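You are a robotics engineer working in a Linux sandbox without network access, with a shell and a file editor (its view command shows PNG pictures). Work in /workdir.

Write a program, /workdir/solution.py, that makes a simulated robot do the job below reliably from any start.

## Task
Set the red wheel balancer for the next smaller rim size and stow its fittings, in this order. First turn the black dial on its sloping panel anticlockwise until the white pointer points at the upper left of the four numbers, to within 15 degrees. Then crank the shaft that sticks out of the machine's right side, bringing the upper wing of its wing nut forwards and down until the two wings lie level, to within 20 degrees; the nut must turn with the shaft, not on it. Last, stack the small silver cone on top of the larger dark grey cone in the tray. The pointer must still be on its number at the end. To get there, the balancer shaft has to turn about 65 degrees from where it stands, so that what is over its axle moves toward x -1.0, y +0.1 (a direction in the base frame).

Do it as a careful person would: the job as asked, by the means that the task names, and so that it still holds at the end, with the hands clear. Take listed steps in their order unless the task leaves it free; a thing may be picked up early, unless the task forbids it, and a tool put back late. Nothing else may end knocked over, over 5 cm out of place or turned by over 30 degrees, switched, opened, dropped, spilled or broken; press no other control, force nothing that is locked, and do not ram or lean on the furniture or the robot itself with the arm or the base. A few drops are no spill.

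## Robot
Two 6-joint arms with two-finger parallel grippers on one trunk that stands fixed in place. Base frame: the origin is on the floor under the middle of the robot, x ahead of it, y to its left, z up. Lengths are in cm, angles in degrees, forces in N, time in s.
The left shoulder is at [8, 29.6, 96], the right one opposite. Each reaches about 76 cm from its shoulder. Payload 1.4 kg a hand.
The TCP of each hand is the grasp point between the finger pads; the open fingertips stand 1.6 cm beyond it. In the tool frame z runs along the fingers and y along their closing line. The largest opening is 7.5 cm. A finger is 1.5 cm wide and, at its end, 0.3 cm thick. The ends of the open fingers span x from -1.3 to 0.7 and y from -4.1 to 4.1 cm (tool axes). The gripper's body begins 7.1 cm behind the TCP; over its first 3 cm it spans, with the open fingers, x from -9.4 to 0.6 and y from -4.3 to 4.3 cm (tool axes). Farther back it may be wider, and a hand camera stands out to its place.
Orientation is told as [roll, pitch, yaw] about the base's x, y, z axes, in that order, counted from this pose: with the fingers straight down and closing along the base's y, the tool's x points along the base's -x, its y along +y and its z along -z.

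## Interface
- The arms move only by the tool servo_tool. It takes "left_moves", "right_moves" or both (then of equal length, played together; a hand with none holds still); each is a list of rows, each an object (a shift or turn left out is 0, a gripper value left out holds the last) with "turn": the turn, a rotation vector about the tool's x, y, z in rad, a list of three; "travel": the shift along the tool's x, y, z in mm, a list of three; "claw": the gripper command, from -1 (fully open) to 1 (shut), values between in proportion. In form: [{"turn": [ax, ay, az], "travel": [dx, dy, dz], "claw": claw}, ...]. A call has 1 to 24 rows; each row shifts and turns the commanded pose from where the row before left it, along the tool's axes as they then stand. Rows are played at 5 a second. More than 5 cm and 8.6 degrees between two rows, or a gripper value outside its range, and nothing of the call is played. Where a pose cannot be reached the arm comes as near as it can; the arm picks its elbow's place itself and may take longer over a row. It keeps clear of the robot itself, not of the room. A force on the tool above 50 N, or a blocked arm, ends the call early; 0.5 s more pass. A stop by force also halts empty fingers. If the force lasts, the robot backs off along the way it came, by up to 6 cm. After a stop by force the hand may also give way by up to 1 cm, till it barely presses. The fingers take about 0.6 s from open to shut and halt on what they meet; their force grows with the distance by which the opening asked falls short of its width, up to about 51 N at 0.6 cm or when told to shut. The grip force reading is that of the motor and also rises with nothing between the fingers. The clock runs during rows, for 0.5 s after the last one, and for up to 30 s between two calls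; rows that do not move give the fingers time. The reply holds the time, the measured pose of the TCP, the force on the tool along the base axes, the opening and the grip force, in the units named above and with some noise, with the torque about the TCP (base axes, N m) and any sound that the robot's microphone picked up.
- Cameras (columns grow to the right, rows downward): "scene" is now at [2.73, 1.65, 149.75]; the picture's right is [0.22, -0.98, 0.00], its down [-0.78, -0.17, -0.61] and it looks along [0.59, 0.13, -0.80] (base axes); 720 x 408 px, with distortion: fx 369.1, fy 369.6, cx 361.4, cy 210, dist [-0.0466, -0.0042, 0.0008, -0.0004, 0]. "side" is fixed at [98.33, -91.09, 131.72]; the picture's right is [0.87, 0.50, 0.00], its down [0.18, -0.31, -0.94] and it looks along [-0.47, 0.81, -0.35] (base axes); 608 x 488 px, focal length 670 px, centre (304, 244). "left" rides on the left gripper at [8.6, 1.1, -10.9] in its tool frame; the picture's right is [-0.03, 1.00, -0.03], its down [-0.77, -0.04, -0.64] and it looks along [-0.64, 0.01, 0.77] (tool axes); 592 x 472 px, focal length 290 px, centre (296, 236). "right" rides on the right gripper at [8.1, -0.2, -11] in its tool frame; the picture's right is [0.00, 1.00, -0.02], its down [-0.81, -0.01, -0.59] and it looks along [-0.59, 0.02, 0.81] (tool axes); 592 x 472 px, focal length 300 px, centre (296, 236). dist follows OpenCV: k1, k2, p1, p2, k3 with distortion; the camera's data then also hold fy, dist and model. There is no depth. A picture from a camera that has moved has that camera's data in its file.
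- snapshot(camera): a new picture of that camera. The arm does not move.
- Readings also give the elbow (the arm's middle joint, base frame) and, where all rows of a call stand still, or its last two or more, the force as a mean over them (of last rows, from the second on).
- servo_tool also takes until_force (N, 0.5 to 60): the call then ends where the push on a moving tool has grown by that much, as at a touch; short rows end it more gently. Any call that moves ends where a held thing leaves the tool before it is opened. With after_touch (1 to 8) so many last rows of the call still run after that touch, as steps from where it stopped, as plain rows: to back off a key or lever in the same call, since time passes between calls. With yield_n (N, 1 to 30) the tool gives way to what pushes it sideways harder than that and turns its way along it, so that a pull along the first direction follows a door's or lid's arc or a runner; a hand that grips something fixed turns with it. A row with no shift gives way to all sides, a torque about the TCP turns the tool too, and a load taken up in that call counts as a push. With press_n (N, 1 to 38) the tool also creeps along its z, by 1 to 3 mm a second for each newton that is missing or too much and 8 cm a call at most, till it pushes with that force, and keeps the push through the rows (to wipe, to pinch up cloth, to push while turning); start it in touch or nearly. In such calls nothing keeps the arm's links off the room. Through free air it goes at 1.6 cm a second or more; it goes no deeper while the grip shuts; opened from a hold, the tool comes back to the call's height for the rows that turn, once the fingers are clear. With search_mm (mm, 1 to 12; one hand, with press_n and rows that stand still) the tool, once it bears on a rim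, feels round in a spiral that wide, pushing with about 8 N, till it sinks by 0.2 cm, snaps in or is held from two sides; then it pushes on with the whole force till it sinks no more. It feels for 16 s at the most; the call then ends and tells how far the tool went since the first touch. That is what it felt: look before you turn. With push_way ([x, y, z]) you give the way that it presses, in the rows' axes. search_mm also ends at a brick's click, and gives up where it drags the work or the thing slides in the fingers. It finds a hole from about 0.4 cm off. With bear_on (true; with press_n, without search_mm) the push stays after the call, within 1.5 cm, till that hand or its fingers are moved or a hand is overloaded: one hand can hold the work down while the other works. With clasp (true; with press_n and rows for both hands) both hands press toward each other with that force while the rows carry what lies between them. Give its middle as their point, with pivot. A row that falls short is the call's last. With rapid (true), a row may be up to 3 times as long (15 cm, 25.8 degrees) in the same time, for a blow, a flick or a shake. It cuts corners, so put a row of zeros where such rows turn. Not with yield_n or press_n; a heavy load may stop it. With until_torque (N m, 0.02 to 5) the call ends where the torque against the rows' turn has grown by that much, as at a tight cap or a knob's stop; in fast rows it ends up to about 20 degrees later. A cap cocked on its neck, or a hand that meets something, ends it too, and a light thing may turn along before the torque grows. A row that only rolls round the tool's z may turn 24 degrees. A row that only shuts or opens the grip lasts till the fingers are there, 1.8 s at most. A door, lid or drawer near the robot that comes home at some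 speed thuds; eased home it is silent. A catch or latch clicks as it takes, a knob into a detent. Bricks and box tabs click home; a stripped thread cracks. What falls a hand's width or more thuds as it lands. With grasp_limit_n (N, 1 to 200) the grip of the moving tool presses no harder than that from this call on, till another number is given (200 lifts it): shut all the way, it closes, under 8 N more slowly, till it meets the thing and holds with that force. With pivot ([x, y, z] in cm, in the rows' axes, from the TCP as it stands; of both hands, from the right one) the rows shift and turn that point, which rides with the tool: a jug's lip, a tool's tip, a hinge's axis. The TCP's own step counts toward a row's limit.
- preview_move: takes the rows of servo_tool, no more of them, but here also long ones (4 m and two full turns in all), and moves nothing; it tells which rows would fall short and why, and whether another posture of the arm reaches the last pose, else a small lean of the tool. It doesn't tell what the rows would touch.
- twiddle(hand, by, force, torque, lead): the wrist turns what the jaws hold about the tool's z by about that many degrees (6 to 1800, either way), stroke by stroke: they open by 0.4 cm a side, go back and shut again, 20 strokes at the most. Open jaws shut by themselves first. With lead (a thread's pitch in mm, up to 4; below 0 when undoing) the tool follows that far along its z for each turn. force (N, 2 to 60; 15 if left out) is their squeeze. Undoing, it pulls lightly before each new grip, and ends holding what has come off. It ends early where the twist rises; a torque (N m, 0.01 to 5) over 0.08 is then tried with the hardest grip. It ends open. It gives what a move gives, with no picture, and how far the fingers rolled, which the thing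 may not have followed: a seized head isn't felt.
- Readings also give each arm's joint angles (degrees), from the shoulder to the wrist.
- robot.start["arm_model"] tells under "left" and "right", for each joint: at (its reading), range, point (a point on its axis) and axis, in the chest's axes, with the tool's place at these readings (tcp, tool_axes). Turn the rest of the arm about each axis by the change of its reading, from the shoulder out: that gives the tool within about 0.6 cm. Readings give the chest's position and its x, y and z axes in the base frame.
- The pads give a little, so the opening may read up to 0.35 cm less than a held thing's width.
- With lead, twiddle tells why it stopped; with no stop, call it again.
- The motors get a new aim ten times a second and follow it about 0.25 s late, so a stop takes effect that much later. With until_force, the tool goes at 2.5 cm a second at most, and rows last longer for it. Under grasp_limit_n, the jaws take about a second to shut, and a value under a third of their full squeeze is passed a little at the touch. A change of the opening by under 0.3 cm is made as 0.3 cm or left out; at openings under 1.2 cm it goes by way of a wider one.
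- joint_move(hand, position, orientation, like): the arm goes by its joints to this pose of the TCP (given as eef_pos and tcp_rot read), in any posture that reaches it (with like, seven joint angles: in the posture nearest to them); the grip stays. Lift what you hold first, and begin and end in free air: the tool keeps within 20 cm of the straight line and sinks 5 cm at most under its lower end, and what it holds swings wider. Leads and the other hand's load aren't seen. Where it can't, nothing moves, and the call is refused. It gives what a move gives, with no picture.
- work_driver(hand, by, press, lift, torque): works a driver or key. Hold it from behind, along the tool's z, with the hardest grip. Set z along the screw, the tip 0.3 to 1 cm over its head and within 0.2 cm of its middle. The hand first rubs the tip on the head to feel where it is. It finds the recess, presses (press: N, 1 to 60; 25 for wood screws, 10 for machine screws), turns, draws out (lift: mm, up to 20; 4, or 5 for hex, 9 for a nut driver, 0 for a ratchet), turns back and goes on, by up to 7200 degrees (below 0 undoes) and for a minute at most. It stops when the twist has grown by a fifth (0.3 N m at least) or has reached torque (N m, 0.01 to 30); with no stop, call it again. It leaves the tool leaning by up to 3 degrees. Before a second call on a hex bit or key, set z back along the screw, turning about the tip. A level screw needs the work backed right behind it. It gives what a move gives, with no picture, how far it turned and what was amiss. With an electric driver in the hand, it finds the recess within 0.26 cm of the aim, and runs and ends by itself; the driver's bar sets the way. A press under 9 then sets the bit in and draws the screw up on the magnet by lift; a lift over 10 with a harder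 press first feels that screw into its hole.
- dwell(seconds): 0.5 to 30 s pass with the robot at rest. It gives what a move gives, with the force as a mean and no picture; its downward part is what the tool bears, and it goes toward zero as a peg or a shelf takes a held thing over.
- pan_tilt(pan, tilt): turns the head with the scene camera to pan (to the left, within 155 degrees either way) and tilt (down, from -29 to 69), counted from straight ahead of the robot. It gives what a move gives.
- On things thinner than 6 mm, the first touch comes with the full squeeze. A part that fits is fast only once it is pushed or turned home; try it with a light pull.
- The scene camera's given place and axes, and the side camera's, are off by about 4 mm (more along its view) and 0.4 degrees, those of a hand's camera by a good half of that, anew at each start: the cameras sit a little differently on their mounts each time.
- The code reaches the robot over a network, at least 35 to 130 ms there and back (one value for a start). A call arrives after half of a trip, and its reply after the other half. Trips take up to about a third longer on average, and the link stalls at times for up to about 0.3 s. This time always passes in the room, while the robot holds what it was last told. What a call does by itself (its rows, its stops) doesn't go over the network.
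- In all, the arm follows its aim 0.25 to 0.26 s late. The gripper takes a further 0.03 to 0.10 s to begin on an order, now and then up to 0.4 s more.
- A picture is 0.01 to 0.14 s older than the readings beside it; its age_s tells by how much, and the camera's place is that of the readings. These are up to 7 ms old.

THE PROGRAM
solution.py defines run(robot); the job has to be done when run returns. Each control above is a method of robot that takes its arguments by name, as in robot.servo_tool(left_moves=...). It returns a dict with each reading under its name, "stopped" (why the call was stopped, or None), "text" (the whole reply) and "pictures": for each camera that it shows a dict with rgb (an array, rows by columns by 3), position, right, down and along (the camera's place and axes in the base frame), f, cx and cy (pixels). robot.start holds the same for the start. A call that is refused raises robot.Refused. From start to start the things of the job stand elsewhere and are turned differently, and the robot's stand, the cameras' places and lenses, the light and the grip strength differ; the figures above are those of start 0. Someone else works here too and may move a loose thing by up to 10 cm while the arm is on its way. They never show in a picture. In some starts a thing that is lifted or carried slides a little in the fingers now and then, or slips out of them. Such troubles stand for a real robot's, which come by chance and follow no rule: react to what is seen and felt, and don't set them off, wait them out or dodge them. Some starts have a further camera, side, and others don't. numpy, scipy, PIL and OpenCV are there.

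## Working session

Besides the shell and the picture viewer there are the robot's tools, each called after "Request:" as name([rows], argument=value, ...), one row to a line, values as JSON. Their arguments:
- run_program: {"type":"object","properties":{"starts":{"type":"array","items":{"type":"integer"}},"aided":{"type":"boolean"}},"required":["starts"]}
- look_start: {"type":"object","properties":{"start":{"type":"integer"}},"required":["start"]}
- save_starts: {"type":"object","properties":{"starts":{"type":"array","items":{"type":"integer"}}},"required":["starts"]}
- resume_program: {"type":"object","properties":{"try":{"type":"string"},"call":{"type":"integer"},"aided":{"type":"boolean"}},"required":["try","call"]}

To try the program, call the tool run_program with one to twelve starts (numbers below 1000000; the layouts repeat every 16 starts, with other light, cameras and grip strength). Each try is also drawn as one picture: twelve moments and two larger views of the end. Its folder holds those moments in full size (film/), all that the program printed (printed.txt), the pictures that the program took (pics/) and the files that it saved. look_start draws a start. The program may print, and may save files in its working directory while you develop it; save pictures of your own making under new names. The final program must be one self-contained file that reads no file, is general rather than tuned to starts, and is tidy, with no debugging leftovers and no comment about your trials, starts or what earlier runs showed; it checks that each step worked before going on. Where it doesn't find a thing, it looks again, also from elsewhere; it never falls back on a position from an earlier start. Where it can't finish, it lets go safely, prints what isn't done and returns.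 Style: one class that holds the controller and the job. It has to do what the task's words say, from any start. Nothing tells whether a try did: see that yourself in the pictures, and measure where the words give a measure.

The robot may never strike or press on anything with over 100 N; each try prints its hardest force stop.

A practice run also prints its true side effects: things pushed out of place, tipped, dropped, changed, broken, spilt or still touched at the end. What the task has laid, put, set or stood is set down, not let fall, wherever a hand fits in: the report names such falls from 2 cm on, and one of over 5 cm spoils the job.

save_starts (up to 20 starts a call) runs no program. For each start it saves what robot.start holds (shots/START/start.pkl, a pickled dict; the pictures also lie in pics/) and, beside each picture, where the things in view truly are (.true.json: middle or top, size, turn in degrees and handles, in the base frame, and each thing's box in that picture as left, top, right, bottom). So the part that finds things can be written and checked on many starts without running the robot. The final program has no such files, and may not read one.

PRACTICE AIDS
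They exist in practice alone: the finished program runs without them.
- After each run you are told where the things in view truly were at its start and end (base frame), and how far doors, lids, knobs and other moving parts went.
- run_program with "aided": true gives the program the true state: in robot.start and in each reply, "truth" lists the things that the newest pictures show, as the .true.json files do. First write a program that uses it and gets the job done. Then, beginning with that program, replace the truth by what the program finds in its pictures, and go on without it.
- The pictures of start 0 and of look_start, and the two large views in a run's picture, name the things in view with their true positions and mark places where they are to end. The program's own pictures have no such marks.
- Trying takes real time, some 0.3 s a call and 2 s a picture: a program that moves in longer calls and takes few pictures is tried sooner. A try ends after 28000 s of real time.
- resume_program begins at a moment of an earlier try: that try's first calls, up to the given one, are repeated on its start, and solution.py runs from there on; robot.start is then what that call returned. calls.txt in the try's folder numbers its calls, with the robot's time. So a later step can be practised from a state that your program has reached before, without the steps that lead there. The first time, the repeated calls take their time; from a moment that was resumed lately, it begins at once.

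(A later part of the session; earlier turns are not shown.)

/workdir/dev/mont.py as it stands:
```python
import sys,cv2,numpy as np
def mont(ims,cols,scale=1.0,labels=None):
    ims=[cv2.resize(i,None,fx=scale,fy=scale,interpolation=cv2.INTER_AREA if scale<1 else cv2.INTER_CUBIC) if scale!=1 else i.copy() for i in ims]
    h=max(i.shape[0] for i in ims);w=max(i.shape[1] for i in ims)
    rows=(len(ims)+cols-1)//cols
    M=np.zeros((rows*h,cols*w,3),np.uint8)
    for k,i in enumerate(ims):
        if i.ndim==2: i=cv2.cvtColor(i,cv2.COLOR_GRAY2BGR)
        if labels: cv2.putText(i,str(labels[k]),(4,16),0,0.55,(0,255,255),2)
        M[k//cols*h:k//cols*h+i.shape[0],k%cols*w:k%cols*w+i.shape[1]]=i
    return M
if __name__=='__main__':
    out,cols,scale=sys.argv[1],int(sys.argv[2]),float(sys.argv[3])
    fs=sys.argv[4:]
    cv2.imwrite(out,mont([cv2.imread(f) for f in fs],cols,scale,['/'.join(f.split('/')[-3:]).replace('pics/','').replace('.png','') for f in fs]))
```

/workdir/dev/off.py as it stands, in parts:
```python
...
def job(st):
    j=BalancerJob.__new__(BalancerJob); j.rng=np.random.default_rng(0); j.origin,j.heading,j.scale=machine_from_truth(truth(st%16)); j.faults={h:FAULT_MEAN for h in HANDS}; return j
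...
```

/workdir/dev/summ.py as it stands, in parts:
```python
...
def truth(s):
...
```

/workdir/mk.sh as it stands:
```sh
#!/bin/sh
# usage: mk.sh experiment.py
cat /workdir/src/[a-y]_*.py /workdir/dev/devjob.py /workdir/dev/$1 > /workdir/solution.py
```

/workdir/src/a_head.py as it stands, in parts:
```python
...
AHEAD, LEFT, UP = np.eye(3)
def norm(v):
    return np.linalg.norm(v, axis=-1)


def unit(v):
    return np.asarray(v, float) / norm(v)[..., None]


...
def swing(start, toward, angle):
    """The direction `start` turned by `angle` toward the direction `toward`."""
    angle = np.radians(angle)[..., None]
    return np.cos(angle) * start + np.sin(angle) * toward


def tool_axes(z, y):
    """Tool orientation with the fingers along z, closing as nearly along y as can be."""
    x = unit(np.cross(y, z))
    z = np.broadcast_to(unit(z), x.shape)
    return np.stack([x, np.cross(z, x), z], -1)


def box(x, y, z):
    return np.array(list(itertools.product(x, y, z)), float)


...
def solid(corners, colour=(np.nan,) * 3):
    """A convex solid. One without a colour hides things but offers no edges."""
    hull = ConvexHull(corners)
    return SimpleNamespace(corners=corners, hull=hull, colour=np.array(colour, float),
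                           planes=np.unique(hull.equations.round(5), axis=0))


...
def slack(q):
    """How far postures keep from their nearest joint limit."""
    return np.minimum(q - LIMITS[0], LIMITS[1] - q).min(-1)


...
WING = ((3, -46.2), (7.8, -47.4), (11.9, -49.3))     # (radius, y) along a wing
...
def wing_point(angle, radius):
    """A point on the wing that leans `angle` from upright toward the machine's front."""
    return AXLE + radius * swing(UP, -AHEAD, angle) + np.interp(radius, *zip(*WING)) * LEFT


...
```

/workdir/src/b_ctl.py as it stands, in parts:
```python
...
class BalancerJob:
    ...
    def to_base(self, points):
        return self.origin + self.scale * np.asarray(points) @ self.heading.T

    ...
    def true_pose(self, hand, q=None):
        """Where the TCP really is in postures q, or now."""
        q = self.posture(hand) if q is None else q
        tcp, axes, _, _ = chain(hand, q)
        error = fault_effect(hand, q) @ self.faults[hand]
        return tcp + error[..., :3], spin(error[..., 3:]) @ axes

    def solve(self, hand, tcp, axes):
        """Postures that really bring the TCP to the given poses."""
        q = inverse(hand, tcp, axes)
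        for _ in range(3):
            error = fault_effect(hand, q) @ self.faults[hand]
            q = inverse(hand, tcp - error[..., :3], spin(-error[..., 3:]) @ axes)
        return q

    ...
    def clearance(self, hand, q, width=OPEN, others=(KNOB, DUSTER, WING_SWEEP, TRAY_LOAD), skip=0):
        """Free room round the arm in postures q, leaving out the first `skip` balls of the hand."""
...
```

```bash
cd /workdir && cat src/b_ctl.py
```

```text
# ----------------------------------------------------------------------- job

class BalancerJob:
    """Drives the robot through the job. A step that cannot be done raises RuntimeError."""

    def __init__(self, robot):
        self.robot = robot
        self.readings = robot.start
        self.rng = np.random.default_rng(0)
        self.origin = self.heading = self.scale = None
        self.sightings = {hand: [] for hand in HANDS}
        self.faults = {hand: FAULT_MEAN for hand in HANDS}
        self.camera_shift = {hand: self.find_camera_shift(hand) for hand in HANDS}
        for hand in HANDS:
            # Pointing straight down, a hand is read within some millimetres.
            self.sightings[hand].append((self.posture(hand), np.zeros(6), np.diag([.6] * 3 + [20] * 3) ** 2))

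    # Frames and readings.

    def to_base(self, points):
        return self.origin + self.scale * np.asarray(points) @ self.heading.T

    def to_machine(self, points):
        return (points - self.origin) @ self.heading / self.scale

    def read_pose(self, hand):
        turn = Rotation.from_euler("xyz", self.readings[hand + "_tcp_rot"], degrees=True)
        return np.array(self.readings[hand + "_eef_pos"]), turn.as_matrix() * [-1, 1, -1]

    def posture(self, hand):
        return inverse(hand, *self.read_pose(hand))

    def width(self, hand):
        return self.readings[hand + "_gripper_width"]

    def true_pose(self, hand, q=None):
        """Where the TCP really is in postures q, or now."""
        q = self.posture(hand) if q is None else q
        tcp, axes, _, _ = chain(hand, q)
        error = fault_effect(hand, q) @ self.faults[hand]
        return tcp + error[..., :3], spin(error[..., 3:]) @ axes

    def solve(self, hand, tcp, axes):
        """Postures that really bring the TCP to the given poses."""
        q = inverse(hand, tcp, axes)
        for _ in range(3):
            error = fault_effect(hand, q) @ self.faults[hand]
            q = inverse(hand, tcp - error[..., :3], spin(-error[..., 3:]) @ axes)
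        return q

    # Looking.

    def find_camera_shift(self, hand):
        """How far the hand's camera sits from its told place, by the outline of the fingers."""
        tcp, axes = self.read_pose(hand)
        view = make_view(self.robot.snapshot(camera=hand)["pictures"][hand])
        view = placed(view, (view.eye - tcp) @ axes, axes.T @ view.axes)
        at = np.concatenate([np.linspace(.05, .95, 10), [1.3, 1.7, 2.3, 2.7], np.linspace(3.05, 4.95, 16)])
        sides = np.diff(FINGER_OUTLINE, axis=0)[at.astype(int)]
        points = FINGER_OUTLINE[at.astype(int)] + (at % 1)[:, None] * sides + self.width(hand) / 2 * LEFT
        points, sides = (np.concatenate([a, a * [1, -1, 1]]) for a in (points, unit(sides)))
        shift = np.zeros(3)
        for width, spread in ((2.5, 1), (1.5, .3), (1, .1), (1, .04)):
            soft = blur(view.image, .8 * width)
            shifts = shift + self.rng.normal(0, spread, (1200, 3)) * [.2, .2, .5] @ view.axes.T
            pixels = project(view, points - shifts[:, None])
            normals = unit(project(view, points + .05 * sides - shifts[:, None]) - pixels)[..., ::-1] * [width, -width]
            change = norm(sample(soft, pixels + normals) - sample(soft, pixels - normals))
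            shift = shifts[np.sqrt(change + 4).mean(1).argmax()]
        return shift

    def estimate_faults(self, hand, q):
        """Fit the arm's faults to its sightings, above all those near posture q. Returns their covariance."""
        information = np.diag(FAULT_SPREAD ** -2)
        pull = information @ FAULT_MEAN
        for seen_at, error, cov in self.sightings[hand]:
            doubt = .06 + .25 * min(1, np.abs(seen_at - q).max() / 50)
            effect = fault_effect(hand, seen_at)
            weighted = effect.T @ np.linalg.inv(cov + np.diag([doubt] * 3 + [2 * doubt] * 3) ** 2)
            information, pull = information + weighted @ effect, pull + weighted @ error
        self.faults[hand] = np.linalg.solve(information, pull)
        return np.linalg.inv(information)

    def glance(self, hand):
        """A view of the hand's camera in the machine frame; view.hand holds the solids of the hand."""
        view = make_view(self.robot.snapshot(camera=hand)["pictures"][hand])
        tcp, axes = self.read_pose(hand)
        view.in_hand = placed(view, (view.eye - tcp) @ axes + self.camera_shift[hand], axes.T @ view.axes)
        return self.carried(hand, view, *self.true_pose(hand))

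    def carried(self, hand, view, tcp, axes):
        """The view in the machine frame, if the hand has the given pose."""
        view = placed(view, self.to_machine(tcp + axes @ view.in_hand.eye), self.heading.T @ axes @ view.in_hand.axes)
        view.hand = [solid(self.to_machine(tcp + hull @ axes.T)) for hull in hand_hulls(self.width(hand))]
        return view

    def look(self, hand):
        """Like glance, but first learn from the balancer's edges where the hand really is."""
        view = self.glance(hand)
        q = self.posture(hand)
        tcp, axes = self.read_pose(hand)

        def draw(x, points):
            return project(view.in_hand, (self.to_base(points) - tcp - x[..., None, :3]) @ spin(x[..., 3:]) @ axes)

        def view_at(x):
            return self.carried(hand, view, tcp + x[:3], spin(x[3:]) @ axes)

        def edges_at(x):
            moved = view_at(x)
            solids = BALANCER + [KNOB, DUSTER, solid(self.to_machine(BEAM))] + moved.hand
            return outline(solids, moved.eye, 4 / view.focal[0])

        effect = fault_effect(hand, q)
        cov = effect @ self.estimate_faults(hand, q) @ effect.T + np.diag([.25] * 3 + [.5] * 3) ** 2
        fit = fit_model(view.image, draw, edges_at, effect @ self.faults[hand], cov, self.rng)
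        view.located = bool(fit and fit.matched > 60 and fit.share > .45)
        self.fit = fit  # DEV
        if view.located:
            self.sightings[hand].append((q, fit.x, np.linalg.inv(fit.information + .01 * np.eye(6))))
            self.estimate_faults(hand, q)
        return view_at(effect @ self.faults[hand])

    # Moving.

    def servo(self, hand, rows, **options):
        """Play rows; False if they were stopped."""
        for first in range(0, len(rows), 24):
            self.readings = self.robot.servo_tool(**{hand + "_moves": rows[first:first + 24]}, **options)
            if self.readings["stopped"]:
                return False
        return True

    def play(self, hand, path, step=4., **options):
        """Shift the hand's command as the path of postures does, by `step` cm a row at most."""
        rows = []
        for a, b in zip(path, path[1:]):
            for count in itertools.count(1):
                tcp, axes, _, _ = chain(hand, np.linspace(a, b, count + 1))
                back = axes[:-1].swapaxes(1, 2)
                travel, turn = apply(back, np.diff(tcp, axis=0)), Rotation.from_matrix(back @ axes[1:]).as_rotvec()
                if norm(travel).max() < step and norm(turn).max() < np.radians(8.4) and np.abs(b - a).max() < 12 * count:
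                    break
            rows += [{"travel": (10 * t).tolist(), "turn": w.tolist()} for t, w in zip(travel, turn)]
        return self.servo(hand, rows + [{}], **options)

    def go(self, hand, *postures, **options):
        """Move from where the hand is read through the postures."""
        return self.play(hand, [self.posture(hand), *postures], **options)

    def creep(self, hand, postures, **options):
        """Go to one posture after another, so that each move makes up for what the last fell short."""
        return all(self.go(hand, q, **options) for q in postures)

    def shift(self, hand, by, **options):
        tcp, axes = self.true_pose(hand)
        return self.go(hand, *(self.solve(hand, tcp + share * by, axes) for share in (.5, 1)), **options)

    def grip(self, hand, width, force=200):
        self.servo(hand, [{"claw": float(1 - 2 * width / OPEN)}, {}, {}], grasp_limit_n=force)
        return self.width(hand)

    def clearance(self, hand, q, width=OPEN, others=(KNOB, DUSTER, WING_SWEEP, TRAY_LOAD), skip=0):
        """Free room round the arm in postures q, leaving out the first `skip` balls of the hand."""
        tcp, axes = self.true_pose(hand, q)
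        _, _, places, joint_axes = chain(hand, q)
        _, shoulder, elbow, wrist, hub, _ = np.moveaxis(places, -2, 0)
        over = joint_axes[..., 4, :]
        arm = ([shoulder + t * (elbow - shoulder) for t in (.5, .75, 1)] + [elbow + t * (wrist - elbow) for t in (.2, .4, .6, .8, 1)]
               + [hub + 6.3 * over, (wrist + hub) / 2 + 3 * over])
        balls = hand_balls(width)[skip:]
        centres = np.concatenate([tcp[..., None, :] + balls[:, :3] @ axes.swapaxes(-1, -2), np.stack(arm, -2)], -2)
        radii = np.append(balls[:, 3], [4, 4, 5.5, 5, 4.5, 4, 3.5, 3.5, 4.3, 4])
        machine = self.scale * gap(BALANCER + SURROUNDINGS + list(others), self.to_machine(centres))
        return (np.minimum(machine, gap(TRUNK, centres)) - radii).min(-1)

    def travel(self, hand, goal):
        """Take the hand to a posture through free air, by way of another one if need be."""
        start = self.posture(hand)
        width = self.width(hand)
        need = min(4, self.clearance(hand, np.array([start, goal]), width).min() - .3)
        for spread in np.linspace(0, 60, 300):
            via = np.clip((start + goal) / 2 + self.rng.normal(0, spread, 6), LIMITS[0] + 3, LIMITS[1] - 3)
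            way = np.concatenate([np.linspace(start, via, 20), np.linspace(via, goal, 20)])
            away = np.minimum(np.abs(way - start).max(1), np.abs(way - goal).max(1))
            if (self.clearance(hand, way, width) >= np.minimum(4, need + .08 * (away - 15).clip(0))).all():
                if not self.go(hand, via, goal):
                    raise RuntimeError(f"the {hand} arm was stopped on its way")
                return
        raise RuntimeError(f"there is no free way for the {hand} arm")

    def clear_the_view(self):
        """Lift both hands off the work and swing them to the sides."""
        for hand in HANDS:
            tcp, axes = self.read_pose(hand)
            outward = unit((tcp - MOUNT[hand]) * [1, 1, 0])
            raised = inverse(hand, np.append(tcp[:2], max(tcp[2], 104)), spin(25 * np.cross(outward, UP)) @ axes)
            if not self.go(hand, np.clip(raised, LIMITS[0] + 2, LIMITS[1] - 2), PARK[hand]):
                raise RuntimeError(f"the {hand} arm was stopped on its way")
```

```bash
cd /workdir && cat src/c_dial.py && cat dev/devjob.py && cat dev/x1.py && cat dev/off.py
```

```text
    def find_balancer(self):
        """Find the balancer with the head camera, looking about if need be."""
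        for pan, tilt in ((0, 50), (-30, 50), (30, 50), (0, 40), (0, 62)):
            view = self.head_view(pan, tilt)
            guesses = [np.array([*.97 * spin(yaw * UP) @ [*dial, DIAL_HEIGHT], yaw, 97])
                       for yaw in (25, 5, -15, -40, -65) for dial in ((78, 5), (80, 25), (62, 48))]
            fits = [fit for fit in (fit_balancer(view, x, (8, 10, .7, 9, 5), self.rng) for x in guesses) if fit]
            if not fits:
                continue
            x = max(fits, key=lambda fit: fit.matched).x
            middle = x[:3] + spin(x[3] * UP) @ [-22, -6, 0]
            view = self.head_view(np.degrees(np.arctan2(middle[1], middle[0])), 53)
            fit = fit_balancer(view, x, (1, 1, 1, 1, 1), self.rng)
            if fit and fit.matched > 150 and fit.share > .42:
                self.origin, self.heading, self.scale = fit.x[:3], spin(fit.x[3] * UP), fit.x[4] / 100
                return
        raise RuntimeError("the balancer was not found")

    def head_view(self, pan, tilt):
        self.readings = self.robot.pan_tilt(pan=float(pan), tilt=float(tilt))
        return make_view(self.robot.snapshot(camera="scene")["pictures"]["scene"])

    # The dial. It may stand at the very end of the arm's reach, so the fingers
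    # pinch it aslant where they must, and the wrist rolls in short strokes.

    def knob_pose(self, axes, back):
        """Pose that takes the knob with these tool axes (machine frame), or stands `back` from there."""
        rising = axes[..., 1] * np.where(axes[..., 1] @ PANEL_OUT < 0, -1, 1)[..., None]
        over = unit(rising - dot(rising, PANEL_OUT)[..., None] * PANEL_OUT)
        tips = .55 * PANEL_OUT + 1.8 * (rising - over)
        return self.to_base(tips - (FINGERTIP + back) / self.scale * axes[..., 2]), self.heading @ axes

    def knob_posture(self, hand, axes, roll, back=0, rise=0):
        """Posture for that pose, rolled anticlockwise and raised."""
        tcp, axes = self.knob_pose(axes @ spin(-roll * UP), back)
        return self.solve(hand, tcp + rise * UP, axes)

    def plan_dial(self, hand):
        """The best way for this hand to turn the knob: tool axes (machine frame), half stroke and merit."""
        count = 2000
        fingers = unit(-self.to_machine(MOUNT[hand])) - .3 * UP + self.rng.normal(0, .3, (count, 3))
        axes, stroke = tool_axes(fingers, self.rng.normal(0, 1, (count, 3))), np.full(count, 15.)
        for spread in (8, 4, 1.5, 0):
            ends = [axes @ spin(side * stroke[:, None] * UP) for side in (-1, 1)]
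            q = np.array([self.knob_posture(hand, end, 0, back) for back in (0, 3) for end in ends])
            room = self.clearance(hand, q, 5, (WING_SWEEP, TRAY_LOAD), skip=6).min(0)
            soft_room = self.clearance(hand, q, 5, (DUSTER,), skip=6).min(0)
            short = np.max([norm(self.true_pose(hand, at)[0] - self.knob_pose(end, 0)[0]) for at, end in zip(q, ends)], 0)
            askew, tilt, _ = (PANEL_OUT @ axes).T
            merit = (3 * np.minimum(room, 1.2) + .8 * np.minimum(soft_room, 2) + np.minimum(slack(q).min(0), 8) / 4
                     + np.minimum(q[..., 2].min(0), 45) / 25 + stroke / 10 - 5 * short - 6 * tilt ** 2 - 30 * askew ** 2)
            best = merit.argmax()
            plan = SimpleNamespace(hand=hand, axes=axes[best], stroke=stroke[best], merit=merit[best])
            self.note = (room[best], soft_room[best], stroke[best], np.degrees(np.arcsin(askew[best])), np.degrees(np.arcsin(tilt[best])), q[1, best])  # DEV
            axes = plan.axes @ spin(self.rng.normal(0, spread, (count // 5, 3)) * [1, 1, 2])
            stroke = np.clip(plan.stroke + self.rng.normal(0, spread, count // 5), 12, 23)
        return plan

    def read_pointer(self, plan):
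        """The pointer's angle, from the first place before the dial where it shows."""
        for back, rise in ((4, 2), (6, 5), (10, 9)):
            self.go(plan.hand, self.knob_posture(plan.hand, plan.axes, 0, back, rise))
            view = self.look(plan.hand)
            angle = pointer_angle(view) if view.located else None
            if angle is not None:
                return angle
        raise RuntimeError("the dial's pointer cannot be seen")

    def stroke_dial(self, plan, roll):
        """Pinch the knob, roll the hand anticlockwise from -roll to roll, and let go."""
        hand, axes = plan.hand, plan.axes
        self.grip(hand, self.scale * np.interp(abs(axes[:, 1] @ PANEL_OUT), (.15, .55), (5.8, 4.8)))
        self.creep(hand, [self.knob_posture(hand, axes, -roll, back, rise) for back, rise in ((4, 1), (3.2, .3), (2.4, 0))])
        self.look(hand)
        self.creep(hand, [self.knob_posture(hand, axes, -roll, back) for back in (1.7, 1.1, .5, 0)], until_force=35)
        self.log('  in', self.state(hand, self.knob_posture(hand, axes, -roll)))  # DEV
        self.grip(hand, 0, 12)
        path = [self.knob_posture(hand, axes, angle) for angle in np.linspace(-roll, roll, 2 + int(abs(roll) / 4))]
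        for leg in zip(path, path[1:]):
            if self.width(hand) > 1:
                self.play(hand, leg)
        self.log('  rolled', self.state(hand, self.knob_posture(hand, axes, roll)))  # DEV
        self.grip(hand, max(self.width(hand) + .8, 4.2))
        self.shift(hand, -3.5 * self.true_pose(hand)[1][:, 2] + .7 * UP, step=1.5)

    def set_dial(self):
        plan = max((self.plan_dial(hand) for hand in HANDS), key=lambda option: option.merit)
        hand = plan.hand
        self.grip(hand, 5)
        self.travel(hand, self.knob_posture(hand, plan.axes, 0, 7, 7))
        self.look(hand)
        plan = self.plan_dial(hand)
        self.log('plan', hand, np.array(self.note[:5]), self.note[5])  # DEV
        self.travel(hand, self.knob_posture(hand, plan.axes, 0, 5, 4))
        self.look(hand)
        for strokes in itertools.count():
            missing = UPPER_LEFT - self.read_pointer(plan)
            self.log('missing', missing, round(self.T['rim size dial']['now'] - 80) if self.T else '')  # DEV
            if abs(missing) <= (6 if strokes < 8 else 10):
                break
            if strokes == 14:
                raise RuntimeError("the pointer does not come to its number")
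            self.stroke_dial(plan, np.clip(.5 * missing, -plan.stroke, plan.stroke))
        self.go(hand, self.knob_posture(hand, plan.axes, 0, 8, 8))
        self.travel(hand, PARK[hand])

import pickle, time as _time
np.set_printoptions(precision=1,suppress=True,linewidth=250)
class DevJob(BalancerJob):
    def __init__(s,robot):
        s.T={}; s.logf=open('log.txt','w'); s.upd(robot.start); super().__init__(robot)
    def upd(s,r):
        for t in r.get('truth') or []:
            n=t['name']
            if n=='centring cone': n='big' if t['size'][0]>7.6 else 'small'
            s.T[n]=t
    def log(s,*a): print(f"{s.readings['time']:6.1f}",*a,file=s.logf,flush=True)
    def servo(s,hand,rows,**o):
        ok=super().servo(hand,rows,**o); r=s.readings; s.upd(r)
        if not ok: s.log('STOP',r['stopped'])
        for l in r['text'].split('\n'):
            if any(w in l for w in('sound','short','heard','reach')): s.log('  >>',l[:200])
        return ok
    def look(s,hand):
        before=s.true_pose(hand)[0]; v=super().look(hand); f=s.fit
        s.log('look',hand,v.located,f and (round(f.matched),round(float(f.share),2)),'err',f and f.x,'moved',s.true_pose(hand)[0]-before); return v
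    def state(s,h,q=None):
        r=s.readings
        return f"F {np.array(r[h+'_ft_force'])@s.heading} w {r[h+'_gripper_width']} q {s.posture(h).round()}"+(f" lag {(s.read_pose(h)[0]-chain(h,q)[0])@s.heading}" if q is not None else '')
    def truth(s,cam):
        s.upd(s.robot.snapshot(camera=cam)); return s.T
    def keep(s,v,tag):
        s.nk=getattr(s,'nk',0)+1; d=dict(vars(v)); d['image']=((v.image/16)**2-6).round().astype(np.uint8); d.pop('hand',None)
        if 'in_hand' in d: d['in_hand']=(v.in_hand.eye,v.in_hand.axes); d['handc']=[h.corners for h in v.hand]
        pickle.dump(dict(view=d,T=s.T,mach=(s.origin,s.heading,s.scale),tag=tag),open(f'v{s.nk:03d}_{tag}.pkl','wb')); return v
def run(robot):
    j=DevJob(robot); j.clear_the_view(); j.find_balancer(); j.set_dial()
import sys,glob,json,time,pickle; sys.path.insert(0,'/workdir/dev')
from summ import truth
from lib import machine_from_truth
from mont import mont
exec(''.join(open(f).read() for f in sorted(glob.glob('/workdir/src/[a-y]_*.py'))))
np.set_printoptions(precision=1,suppress=True,linewidth=200)
def lv(png):
    d=json.load(open(png[:-4]+'.json')); d['rgb']=cv2.imread(png)[...,::-1].copy(); return make_view(d)
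def job(st):
    j=BalancerJob.__new__(BalancerJob); j.rng=np.random.default_rng(0); j.origin,j.heading,j.scale=machine_from_truth(truth(st%16)); j.faults={h:FAULT_MEAN for h in HANDS}; return j
def toimg(v): return ((((v.image/16)**2-6).clip(0,255)/255)**.7*255).astype(np.uint8)[...,::-1].copy()
```

```bash
cd /workdir && ./mk.sh x1.py && cat dev/t14.py && python dev/t14.py && cat dev/summ.py dev/mont.py && ls dev view
```

```text
from off import *
for st in range(16):
    j=job(st); t=time.time(); o=[]
    for h in HANDS:
        m=j.plan_dial(h).merit; o.append((m,h,j.note))
    m,h,n=max(o); print(st,h,round(m,1),round(min(o)[0],1),np.array(n[:5]),n[5],round(time.time()-t,1))
0 left 10.9 -8.8 [ 1.6  1.6 23.  -0.1 -4.5] [ -6.6  55.3  59.3  17.3   1.4 -56.2] 1.6
1 left 11.0 -32.1 [ 2.   1.7 23.   1.3 -6.7] [ -2.9  61.2  46.1  22.5   1.3 -57.1] 1.8
2 left 7.1 -88.3 [ 2.7 -0.2 16.7 -1.3 26.2] [ -3.   61.9  45.    2.8   3.2 103.6] 1.7
3 right 6.3 -5.1 [ 1.2  0.1 12.   8.8 22.4] [ 19.9  60.   42.   23.  -32.4 108.4] 1.7
4 right 6.4 -20.7 [ 1.2 -0.1 12.   7.7 22.7] [ 16.7  59.6  43.6  20.9 -32.8 107.8] 1.7
5 left 6.2 -8.7 [  2.2  -0.4  13.8  -0.5 -31.9] [-18.7  74.3  30.    0.2  12.7 -76.1] 1.6
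6 left 6.4 -42.0 [  2.5  -0.2  13.8  -0.8 -30.4] [ -8.4  71.4  29.6   4.5   0.8 -72.7] 1.8
7 left 1.3 -0.5 [ 0.8 -2.9 12.   1.9 40.6] [-25.7  80.1  26.9 -11.7 -11.6 104.5] 1.8
8 right 4.7 -20.4 [ 1.2 -2.  12.   5.8 30.8] [ 20.9  61.8  43.9  10.8 -42.5 108.5] 1.6
9 left 5.9 -3.9 [ 2.  -0.8 14.4  5.  27.5] [-21.6  81.9  34.5  -6.3 -18.2 108.8] 1.7
10 left 10.6 -53.1 [ 1.3  1.2 23.   0.9 -6.4] [  2.2  66.2  44.8  19.1  -0.2 -54. ] 1.7
11 left 6.2 -78.0 [  2.3  -0.3  14.   -1.3 -31.7] [ -1.2  71.4  28.9   4.    5.1 -73.1] 1.6
12 left 7.0 -35.6 [  2.8  -0.1  15.7   0.2 -27.3] [-10.8  70.8  29.4   8.6   7.  -74.7] 1.6
13 left 7.7 -64.2 [  2.1  -0.7  23.   -2.  -22.4] [ -1.8  74.6  33.    5.9   3.5 -59.7] 1.6
14 right 10.4 -62.7 [ 2.1  2.  19.1  6.5  5.7] [ -4.6  42.3  61.9  34.6 -21.  108.5] 1.7
15 left 10.2 -2.9 [ 2.1  1.  23.   0.1 -9.6] [-12.6  67.3  39.7  19.8   3.2 -57.8] 1.7
import json,glob,pickle,sys,os
import numpy as np
def truth(s):
    T={}
    for f in glob.glob(f'/workdir/shots/{s}/pics/*.true.json'):
        for t in json.load(open(f))['things']:
            n=t['name']
            if n=='centring cone': n='big' if t['size'][0]>7.35 else 'small'
            if n=='wheel weight': n+=str(t['centre'])
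            T[n]=t
    return T
if __name__=='__main__':
  for s in sorted(int(x) for x in os.listdir('/workdir/shots')):
    T=truth(s); d=pickle.load(open(f'/workdir/shots/{s}/start.pkl','rb'))
    print('==',s,list(d['pictures']),d['left_eef_pos'],d['left_tcp_rot'],d['right_eef_pos'],d['right_tcp_rot'],d['head pan, tilt'],d['chest position'])
    for n in ['rim size dial','balancer shaft','balancer wing nut','small','big','crumpled duster','balancer start button']:
        t=T.get(n)
        if t: print('  ',n,{k:v for k,v in t.items() if k not in('name','box','moves','shut_open','own_corners')})
import sys,cv2,numpy as np
def mont(ims,cols,scale=1.0,labels=None):
    ims=[cv2.resize(i,None,fx=scale,fy=scale,interpolation=cv2.INTER_AREA if scale<1 else cv2.INTER_CUBIC) if scale!=1 else i.copy() for i in ims]
    h=max(i.shape[0] for i in ims);w=max(i.shape[1] for i in ims)
    rows=(len(ims)+cols-1)//cols
    M=np.zeros((rows*h,cols*w,3),np.uint8)
    for k,i in enumerate(ims):
        if i.ndim==2: i=cv2.cvtColor(i,cv2.COLOR_GRAY2BGR)
        if labels: cv2.putText(i,str(labels[k]),(4,16),0,0.55,(0,255,255),2)
        M[k//cols*h:k//cols*h+i.shape[0],k%cols*w:k%cols*w+i.shape[1]]=i
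    return M
if __name__=='__main__':
    out,cols,scale=sys.argv[1],int(sys.argv[2]),float(sys.argv[3])
    fs=sys.argv[4:]
    cv2.imwrite(out,mont([cv2.imread(f) for f in fs],cols,scale,['/'.join(f.split('/')[-3:]).replace('pics/','').replace('.png','') for f in fs]))
dev:
__pycache__
ba.py
devjob.py
dim.json
fing.pkl
fit9_1.pkl
fit9_14.pkl
geo.py
hull.py
kin.py
lib.py
mont.py
off.py
ortho.py
plan.py
summ.py
t1.py
t10.py
t11.py
t12.py
t13.py
t14.py
t2.py
t3.py
t4.py
t5.py
t6.py
t7.py
t8.py
t9.py
tri.py
vis.py
wire.py
x1.py

view:
m1.png
m2.png
```

View /workdir/start0/pics/000_side.png

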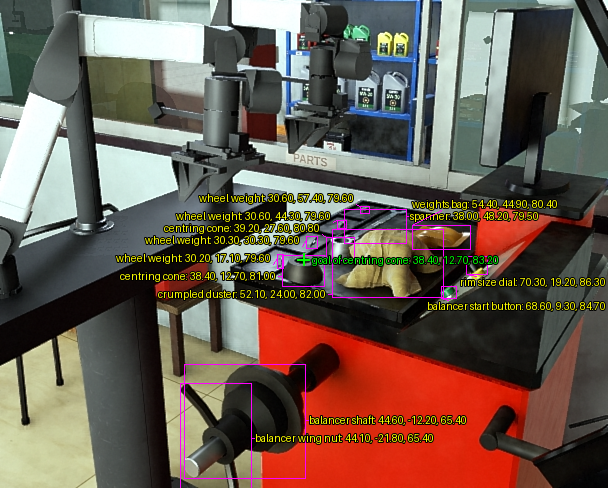

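View /workdir/start0/pics/000_scene.png

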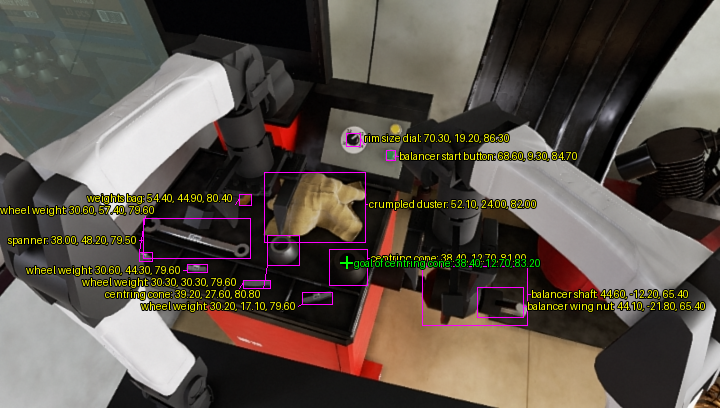

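Request:
run_program(starts=[7,8,3,4,14,2], aided=true)

```text
start 7: the program ran to its end; ended at 122 s after 89 calls; force stops 0; side effects: none; picture: runs/013_start7/film.png
truly, at the start (base frame, cm): rim size dial middle [77.9, -4.3, 95.7], turned to 160.0 degrees (shut 0.0, open 240.0); balancer shaft middle [34.9, -15.7, 72.8], turned to 25.0 degrees (shut 0.0, open 360.0); centring cone middle [55.7, 23.2, 89.7], turned -129.0 degrees; centring cone middle [47.1, 9.7, 89.9], turned 69.0 degrees; wheel weight middle [39.2, 20.5, 88.3], turned -98.0 degrees; wheel weight middle [48.6, 30.0, 88.4], turned -115.0 degrees; balancer wing nut middle [28.2, -23.9, 72.8], turned to 0.0 degrees (shut 0.0, open 180.0); wheel weight middle [59.4, 43.0, 88.3], turned -124.0 degrees; balancer start button middle [70.0, -12.0, 93.9], slid to -0.0 (shut 0.0, open 0.6); balancer calibrate button middle [74.1, -15.3, 98.7], slid to -0.0 (shut 0.0, open 0.6); crumpled duster middle [65.0, 11.6, 90.9], its own corners [[62.8, 26.4, 88.0], [51.3, 6.4, 88.1], [67.9, -2.3, 89.5], [78.1, 17.8, 88.0]], 53% lying open; spanner middle [68.5, 42.8, 88.3], turned -125.0 degrees; wheel weight middle [67.4, 55.2, 88.3], turned -124.0 degrees
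truly, at the end (base frame, cm): rim size dial middle [77.9, -4.3, 95.7], turned to 80.1 degrees (shut 0.0, open 240.0); balancer shaft middle [34.9, -15.7, 72.8], turned to 25.0 degrees (shut 0.0, open 360.0); centring cone middle [55.7, 23.2, 89.7], turned -129.0 degrees; centring cone middle [47.1, 9.7, 89.9], turned 69.0 degrees; wheel weight middle [39.2, 20.5, 88.3], turned -98.0 degrees; wheel weight middle [48.6, 30.0, 88.4], turned -115.0 degrees
truly, parts that move: rim size dial turns from 0 (shut) to 240 (open) degrees: 160 at the start, 80.1 to 160.1 on the way, 80.1 at the end; balancer shaft turns from 0 (shut) to 360 (open) degrees: 25 at the start, 25 to 25 on the way, 25 at the end; balancer wing nut turns from 0 (shut) to 180 (open) degrees: 0 at the start, 0 to 0 on the way, 0 at the end; balancer start button slides from 0 (shut) to 6 (open) mm: -0 at the start, -0 to -0 on the way, -0 at the end; balancer calibrate button slides from 0 (shut) to 6 (open) mm: -0 at the start, -0 to -0 on the way, -0 at the end

start 8: the program ran to its end; ended at 138 s after 89 calls; force stops 0; side effects: none; picture: runs/013_start8/film.png
truly, at the start (base frame, cm): rim size dial middle [76.8, -13.1, 96.6], turned to 160.0 degrees (shut 0.0, open 240.0); balancer shaft middle [32.5, -20.7, 73.4], turned to 25.0 degrees (shut 0.0, open 360.0); centring cone middle [56.9, 16.6, 90.5], turned -134.0 degrees; centring cone middle [49.2, 8.1, 90.8], turned -44.0 degrees; wheel weight middle [51.7, 25.3, 89.1], turned -111.0 degrees; wheel weight middle [41.5, 15.6, 89.2], turned 73.0 degrees; balancer wing nut middle [25.0, -28.4, 73.4], turned to 0.0 degrees (shut 0.0, open 180.0); wheel weight middle [61.7, 36.7, 89.1], turned -121.0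 degrees; balancer start button middle [68.2, -20.1, 94.8], slid to -0.0 (shut 0.0, open 0.6); spanner middle [72.2, 34.5, 89.1], turned -140.0 degrees; balancer calibrate button middle [72.0, -23.8, 99.6], slid to -0.0 (shut 0.0, open 0.6); wheel weight middle [70.8, 46.7, 89.1], turned -135.0 degrees; crumpled duster middle [64.9, 4.0, 92.0], its own corners [[64.3, 19.1, 88.9], [50.6, 0.4, 88.9], [66.2, -10.1, 89.9], [78.4, 8.7, 88.8]], 49% lying open; weights bag middle [82.1, 20.2, 90.0]
truly, at the end (base frame, cm): rim size dial middle [76.8, -13.1, 96.6], turned to 83.2 degrees (shut 0.0, open 240.0); balancer shaft middle [32.5, -20.7, 73.4], turned to 25.0 degrees (shut 0.0, open 360.0); centring cone middle [56.9, 16.6, 90.5], turned -134.0 degrees; centring cone middle [49.2, 8.1, 90.8], turned -44.0 degrees; balancer wing nut middle [25.0, -28.4, 73.4], turned to 0.0 degrees (shut 0.0, open 180.0)
truly, parts that move: rim size dial turns from 0 (shut) to 240 (open) degrees: 160 at the start, 83.2 to 160 on the way, 83.2 at the end; balancer shaft turns from 0 (shut) to 360 (open) degrees: 25 at the start, 25 to 25 on the way, 25 at the end; balancer wing nut turns from 0 (shut) to 180 (open) degrees: 0 at the start, 0 to 0 on the way, 0 at the end; balancer start button slides from 0 (shut) to 6 (open) mm: -0 at the start, -0 to -0 on the way, -0 at the end; balancer calibrate button slides from 0 (shut) to 6 (open) mm: -0 at the start, -0 to -0 on the way, -0 at the end

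start 3: the program ran to its end; ended at 118 s after 89 calls; force stops 0; side effects: none; picture: runs/013_start3/film.png
truly, at the start (base frame, cm): rim size dial middle [75.0, -11.6, 95.2], turned to 160.0 degrees (shut 0.0, open 240.0); balancer shaft middle [31.7, -22.1, 72.3], turned to 25.0 degrees (shut 0.0, open 360.0); centring cone middle [53.3, 16.3, 89.2], turned -130.0 degrees; centring cone middle [45.3, 5.3, 89.4], turned 126.0 degrees; wheel weight middle [45.9, 24.8, 87.8], turned -105.0 degrees; wheel weight middle [38.0, 13.5, 87.9], turned -106.0 degrees; balancer wing nut middle [24.9, -30.2, 72.3], turned to 0.0 degrees (shut 0.0, open 180.0); wheel weight middle [56.7, 36.0, 87.8], turned -124.0 degrees; balancer start button middle [66.9, -19.1, 93.4], slid to -0.0 (shut 0.0, open 0.6); balancer calibrate button middle [70.9, -22.5, 98.1], slid to -0.0 (shut 0.0, open 0.6); spanner middle [65.8, 35.5, 87.8], turned -130.0 degrees; wheel weight middle [65.6, 46.5, 88.0], turned -134.0 degrees; crumpled duster middle [62.2, 4.7, 90.5], its own corners [[59.7, 19.8, 87.5], [48.6, -0.1, 87.6], [65.4, -9.0, 89.0], [75.4, 10.6, 87.5]], 53% lying open
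truly, at the end (base frame, cm): rim size dial middle [75.0, -11.6, 95.2], turned to 79.9 degrees (shut 0.0, open 240.0); balancer shaft middle [31.7, -22.1, 72.3], turned to 25.0 degrees (shut 0.0, open 360.0); centring cone middle [53.3, 16.3, 89.2], turned -130.0 degrees; centring cone middle [45.3, 5.3, 89.4], turned 126.0 degrees; balancer wing nut middle [24.9, -30.2, 72.3], turned to 0.0 degrees (shut 0.0, open 180.0)
truly, parts that move: rim size dial turns from 0 (shut) to 240 (open) degrees: 160 at the start, 79.1 to 160 on the way, 79.9 at the end; balancer shaft turns from 0 (shut) to 360 (open) degrees: 25 at the start, 25 to 25 on the way, 25 at the end; balancer wing nut turns from 0 (shut) to 180 (open) degrees: 0 at the start, 0 to 0 on the way, 0 at the end; balancer start button slides from 0 (shut) to 6 (open) mm: -0 at the start, -0 to -0 on the way, -0 at the end; balancer calibrate button slides from 0 (shut) to 6 (open) mm: -0 at the start, -0 to -0 on the way, -0 at the end

start 4: the program ran to its end; ended at 103 s after 72 calls; force stops 0; side effects: none; picture: runs/013_start4/film.png
truly, at the start (base frame, cm): rim size dial middle [76.0, -15.6, 95.1], turned to 160.0 degrees (shut 0.0, open 240.0); balancer shaft middle [32.0, -24.9, 72.0], turned to 25.0 degrees (shut 0.0, open 360.0); centring cone middle [55.0, 13.2, 89.0], turned -132.0 degrees; centring cone middle [46.2, 1.7, 89.3], turned -10.0 degrees; wheel weight middle [48.8, 23.0, 87.7], turned -108.0 degrees; wheel weight middle [59.3, 33.1, 87.7], turned -121.0 degrees; wheel weight middle [38.3, 9.7, 87.9], turned -103.0 degrees; balancer wing nut middle [24.9, -32.8, 72.0], turned to 0.0 degrees (shut 0.0, open 180.0); spanner middle [68.2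, 32.1, 87.6], turned -132.0 degrees; balancer start button middle [67.6, -22.9, 93.3], slid to -0.0 (shut 0.0, open 0.6); wheel weight middle [68.2, 43.9, 87.9], turned -137.0 degrees; balancer calibrate button middle [71.6, -26.4, 98.1], slid to -0.0 (shut 0.0, open 0.6); crumpled duster middle [63.7, 1.0, 90.6], its own corners [[61.9, 16.0, 87.4], [49.9, -2.7, 87.4], [67.1, -13.4, 88.7], [77.0, 6.5, 87.4]], 50% lying open; weights bag middle [80.0, 17.6, 88.7]
truly, at the end (base frame, cm): rim size dial middle [76.0, -15.6, 95.1], turned to 80.2 degrees (shut 0.0, open 240.0); balancer shaft middle [32.0, -24.9, 72.0], turned to 25.0 degrees (shut 0.0, open 360.0); centring cone middle [55.0, 13.2, 89.0], turned -132.0 degrees; centring cone middle [46.2, 1.7, 89.3], turned -10.0 degrees; balancer wing nut middle [24.9, -32.8, 72.0], turned to 0.0 degrees (shut 0.0, open 180.0)
truly, parts that move: rim size dial turns from 0 (shut) to 240 (open) degrees: 160 at the start, 80.2 to 160 on the way, 80.2 at the end; balancer shaft turns from 0 (shut) to 360 (open) degrees: 25 at the start, 25 to 25 on the way, 25 at the end; balancer wing nut turns from 0 (shut) to 180 (open) degrees: 0 at the start, 0 to 0 on the way, 0 at the end; balancer start button slides from 0 (shut) to 6 (open) mm: -0 at the start, -0 to -0 on the way, -0 at the end; balancer calibrate button slides from 0 (shut) to 6 (open) mm: -0 at the start, -0 to -0 on the way, -0 at the end

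start 14: the program ran to its end; ended at 84 s after 56 calls; force stops 0; side effects: none; picture: runs/013_start14/film.png
truly, at the start (base frame, cm): rim size dial middle [68.1, -37.3, 95.9], turned to 160.0 degrees (shut 0.0, open 240.0); balancer shaft middle [22.9, -42.1, 72.5], turned to 25.0 degrees (shut 0.0, open 360.0); centring cone middle [49.9, -6.1, 89.8], turned -138.0 degrees; centring cone middle [41.5, -19.6, 90.2], turned 119.0 degrees; wheel weight middle [34.4, -7.4, 88.4], turned 74.0 degrees; wheel weight middle [55.9, 12.7, 88.4], turned -122.0 degrees; wheel weight middle [44.1, 4.7, 88.4], turned -118.0 degrees; wheel weight middle [67.2, 23.4, 88.4], turned -140.0 degrees; crumpled duster middle [57.1, -19.3, 91.0], its own corners [[57.5, -4.0, 88.1], [42.3, -22.6, 88.0], [56.9, -34.0, 88.1], [71.3, -15.3, 88.1]], 51% lying open; balancer wing nut middle [14.9, -49.3, 72.5], turned to 0.0 degrees (shut 0.0, open 180.0); spanner middle [65.4, 11.3, 88.3], turned -136.0 degrees; balancer start button middle [58.9, -43.8, 94.1], slid to -0.0 (shut 0.0, open 0.6); balancer calibrate button middle [62.5, -47.7, 98.9], slid to -0.0 (shut 0.0, open 0.6)
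truly, at the end (base frame, cm): rim size dial middle [68.1, -37.3, 95.9], turned to 81.7 degrees (shut 0.0, open 240.0); balancer shaft middle [22.9, -42.1, 72.5], turned to 25.0 degrees (shut 0.0, open 360.0); centring cone middle [49.9, -6.1, 89.8], turned -138.0 degrees; centring cone middle [41.5, -19.6, 90.2], turned 119.0 degrees
truly, parts that move: rim size dial turns from 0 (shut) to 240 (open) degrees: 160 at the start, 81.7 to 160 on the way, 81.7 at the end; balancer shaft turns from 0 (shut) to 360 (open) degrees: 25 at the start, 25 to 25 on the way, 25 at the end; balancer wing nut turns from 0 (shut) to 180 (open) degrees: 0 at the start, 0 to 0 on the way, 0 at the end; balancer start button slides from 0 (shut) to 6 (open) mm: -0 at the start, -0 to -0 on the way, -0 at the end; balancer calibrate button slides from 0 (shut) to 6 (open) mm: -0 at the start, -0 to -0 on the way, -0 at the end

start 2: the program ran to its end; ended at 78 s after 56 calls; force stops 0; side effects: none; picture: runs/013_start2/film.png
truly, at the start (base frame, cm): rim size dial middle [80.8, 31.4, 97.8], turned to 160.0 degrees (shut 0.0, open 240.0); balancer shaft middle [55.1, -6.0, 74.4], turned to 25.0 degrees (shut 0.0, open 360.0); centring cone middle [45.4, 37.9, 91.6], turned -88.0 degrees; centring cone middle [47.9, 26.1, 91.9], turned 13.0 degrees; wheel weight middle [34.9, 40.4, 90.3], turned -72.0 degrees; wheel weight middle [35.6, 54.3, 90.2], turned -83.0 degrees; balancer wing nut middle [55.4, -16.8, 74.4], turned to 0.0 degrees (shut 0.0, open 180.0); spanner middle [42.3, 60.8, 90.2], turned -86.0 degrees; wheel weight middle [35.6, 25.7, 90.3], turned -54.0 degrees; wheel weight middle [33.5, 69.4, 90.3], turned -93.0 degrees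; crumpled duster middle [60.1, 34.9, 93.1], its own corners [[48.5, 44.9, 90.0], [52.8, 21.8, 90.0], [70.7, 25.0, 89.9], [66.2, 47.9, 89.9]], 49% lying open; weights bag middle [60.6, 58.6, 91.2]
truly, at the end (base frame, cm): rim size dial middle [80.8, 31.4, 97.8], turned to 76.1 degrees (shut 0.0, open 240.0); balancer shaft middle [55.1, -6.0, 74.4], turned to 25.0 degrees (shut 0.0, open 360.0); centring cone middle [45.4, 37.9, 91.6], turned -88.0 degrees; centring cone middle [47.9, 26.1, 91.9], turned 13.0 degrees; wheel weight middle [35.6, 54.3, 90.2], turned -83.0 degrees; wheel weight middle [34.9, 40.4, 90.3], turned -72.0 degrees; wheel weight middle [33.5, 69.4, 90.3], turned -93.0 degrees; spanner middle [42.3, 60.8, 90.2], turned -86.0 degrees; wheel weight middle [35.6, 25.7, 90.3], turned -54.0 degrees
truly, parts that move: rim size dial turns from 0 (shut) to 240 (open) degrees: 160 at the start, 76.1 to 160.2 on the way, 76.1 at the end; balancer shaft turns from 0 (shut) to 360 (open) degrees: 25 at the start, 25 to 25 on the way, 25 at the end; balancer wing nut turns from 0 (shut) to 180 (open) degrees: 0 at the start, 0 to 0 on the way, 0 at the end; balancer calibrate button slides from 0 (shut) to 6 (open) mm: -0 at the start, -0 to -0 on the way, -0 at the end; balancer start button slides from 0 (shut) to 6 (open) mm: -0 at the start, -0 to -0 on the way, -0 at the end
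```

```bash
cd /workdir && python - <<'E'
import sys; sys.path.insert(0,'dev')
from summ import truth
T=truth(0)
for n in ['balancer shaft','balancer wing nut','small','big']: print(n,T[n])
E
cat > dev/t15.py <<'E'
from off import *
# feasibility of pinching the wing at a given angle
def wing_solids(angle):
    out=[]
    for a in (angle,angle+180):
        for (r0,_),(r1,_) in zip(WING,WING[1:]):
            out.append(solid(np.concatenate([wing_point(a,r)+box((-.7,.7),(-.7,.7),(-.7,.7)) for r in (r0,r1)])))
    return out
for st in range(16):
    j=job(st); o=[]
    for ang in (25,75,88):
        best=None
        for hand in ['right']:
            n=6000; P=np.stack([j.rng.uniform(6,10.8,n),j.rng.uniform(-180,180,n),j.rng.uniform(-180,180,n)],1)
            for sp in (1,.3,0):
                rho,phi,psi=P.T
                p=np.array([wing_point(ang,r) for r in rho]); d=unit(np.array([wing_point(ang,r+.5)-wing_point(ang,r-.5) for r in rho]))
                t=swing(UP,-AHEAD,ang+90)+0*d; s=np.cross(d,t)
                c=swing(s,t,phi); z=swing(-d,np.cross(c,-d),psi)
                A=j.heading@tool_axes(z,c); tcp=j.to_base(p)-.4*A[...,2]
                q=j.solve(hand,tcp,A); short=norm(j.true_pose(hand,q)[0]-tcp)
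                room=j.clearance(hand,q,3,wing_solids(ang)[2:])
                m=np.minimum(room,4)+np.minimum(slack(q),6)/2-5*short-10*(np.abs(psi)>125)
                b=m.argmax(); res=(room[b],slack(q)[b],*P[b]); qq=q[b]; zz=A[b,:,2]
                P=P[b]+j.rng.normal(0,sp,(1000,3))*[1,10,10]; P[:,0]=P[:,0].clip(6,10.8)
        o.append(f'{ang}: {np.array(res).round(1)}'+(f' q{qq.round()} z{zz}' if ang==88 else ''))
    print(st,*o)
E
python dev/t15.py
```

```text
balancer shaft {'name': 'balancer shaft', 'centre': [44.6, -12.2, 65.4], 'moves': 'turns', 'axis': [-0.06, -1.0, 0.0], 'pivot': [44.6, -12.7, 65.4], 'now': 25.0, 'shut_open': [0.0, 360.0], 'box': [24, 120, 125, 214]}
balancer wing nut {'name': 'balancer wing nut', 'centre': [44.1, -21.8, 65.4], 'handles': [[40.3, -23.7, 73.2]], 'moves': 'turns', 'axis': [-0.06, -1.0, 0.0], 'pivot': [44.0, -22.2, 65.4], 'now': -0.0, 'shut_open': [0.0, 180.0], 'box': [0, 147, 35, 186]}
small {'name': 'centring cone', 'centre': [39.2, 27.6, 80.8], 'size': [6.6, 6.6, 3.2], 'yaw': -93.0, 'tilt': 0, 'foot_top_z': [79.2, 82.4], 'box': [278, 147, 330, 200]}
big {'name': 'centring cone', 'centre': [38.4, 12.7, 81.0], 'size': [8.1, 8.1, 3.7], 'yaw': 82.0, 'tilt': 0, 'foot_top_z': [79.2, 82.9], 'box': [152, 136, 220, 201]}
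0 25: [   4.1   42.7    9.1 -123.5   26.1] 75: [  4.    7.9  10.8 -91.8  34.3] 88: [  6.    6.9  10.8  86.5 -52.2] q[-25.  93. 102.  54.  81. 111.] z[ 0.3  1.  -0.1]
1 25: [  5.5   6.1  10.8 -56.6  -0.2] 75: [   4.1   56.7   10.8 -157.1   60.8] 88: [   4.    43.4   10.8 -143.2   61.4] q[ -8.  58. 107.  10.  45. -24.] z[ 0.2  0.7 -0.7]
2 25: [  4.8  18.6  10.8 -74.7  31.4] 75: [  4.   45.7  10.8 121.8  48.4] 88: [   5.    38.7   10.8 -138.5   50.3] q[ -4.  44. 118.  -8.  49.  -2.] z[ 0.3  0.7 -0.6]
3 25: [  4.   35.9   8.9 160.4  59.8] 75: [  1.4   6.2   6.5 111.8 -92.9] 88: [  2.1  11.7  10.5 -74.2  52.3] q[-103.  106.  115.   65.   41.  -89.] z[0.8 0.6 0.2]
4 25: [  4.1  36.9   8.9 159.2  57.5] 75: [  1.1  25.7   8.9 183.1  93.4] 88: [  2.4   9.8   7.  107.  -80. ] q[-95. 108. 113.  70.  32.  84.] z[0.6 0.7 0.3]
5 25: [ 5.8  6.  10.8 71.1 36.2] 75: [   6.    36.2   10.8 -147.5   33.9] 88: [   4.8   40.4   10.8 -150.    49.7] q[-36.  51. 105.  23.  48. -46.] z[ 0.4  0.6 -0.7]
6 25: [  6.2  11.1  10.8 -56.7  18. ] 75: [   4.    48.6    9.9 -148.3   58. ] 88: [   4.7   10.1   10.8 -104.5   31.1] q[-32.  65. 130. -61.  78.  35.] z[ 0.6  0.8 -0.1]
7 25: [   4.    20.4   10.8 -173.6   76.8] 75: [  2.2  30.8  10.6 175.9  90.8] 88: [  1.5   7.    8.1 103.  -92.6] q[-36. 110. 113.  81.  65.  60.] z[0.2 0.9 0.2]
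8 25: [  4.1  36.5   8.9 158.3  57.6] 75: [  1.6  21.9   7.8 177.3  85. ] 88: [  1.6   6.    9.5 111.5 -95.5] q[-71. 112. 111.  74.  30.  76.] z[0.2 0.9 0.4]
9 25: [   4.    38.8   10.8 -183.4   77.1] 75: [   2.9   13.1    8.    -9.4 -100.9] 88: [  2.8  26.5   7.7  -7.7 -97.2] q[ 57.  54. 112.  21.   9. -91.] z[-0.2 -0.  -1. ]
10 25: [   5.    20.2   10.6 -147.7   27.9] 75: [  4.   62.   10.8 152.9  52.7] 88: [  4.   61.   10.8 166.   65.5] q[ 22.  57. 110. -12.  -9. -13.] z[ 0.4  0.  -0.9]
11 25: [  5.7  19.3  10.8 151.2  16.6] 75: [  6.4   6.1  10.8 -71.1  15.9] 88: [   6.1   39.    10.8 -150.1   37.7] q[-12.  49. 109. -13.  49. -12.] z[ 0.5  0.7 -0.6]
12 25: [  6.    6.   10.8 -44.2  17.3] 75: [   5.6   40.    10.8 -146.5   40.7] 88: [   4.4   46.1   10.8 -150.3   57.6] q[-22.  47. 106.  22.  42. -35.] z[ 0.3  0.6 -0.7]
13 25: [   5.    20.1   10.1 -121.7   20.9] 75: [  5.5   6.   10.8 -81.   22.4] 88: [   4.9   45.1   10.8 -150.1   45.8] q[ -5.  61. 102. -14.  43.  -9.] z[ 0.4  0.6 -0.6]
14 25: [   3.3   36.2    8.7 -132.4    4. ] 75: [  1.6   7.7   6.6  66.7 -94.2] 88: [  1.7   6.2   6.  -91.1  39.5] q[-120.   84.  101.   82.   54.  -87.] z[ 1.   0.1 -0. ]
15 25: [   5.5   39.8   10.8 -104.4   21.8] 75: [  4.5   8.5  10.8 -86.5  27.8] 88: [   4.1    8.7   10.8 -102.8   28.4] q[-35.  86. 124. -79.  79.  38.] z[ 0.7  0.7 -0.1]
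```

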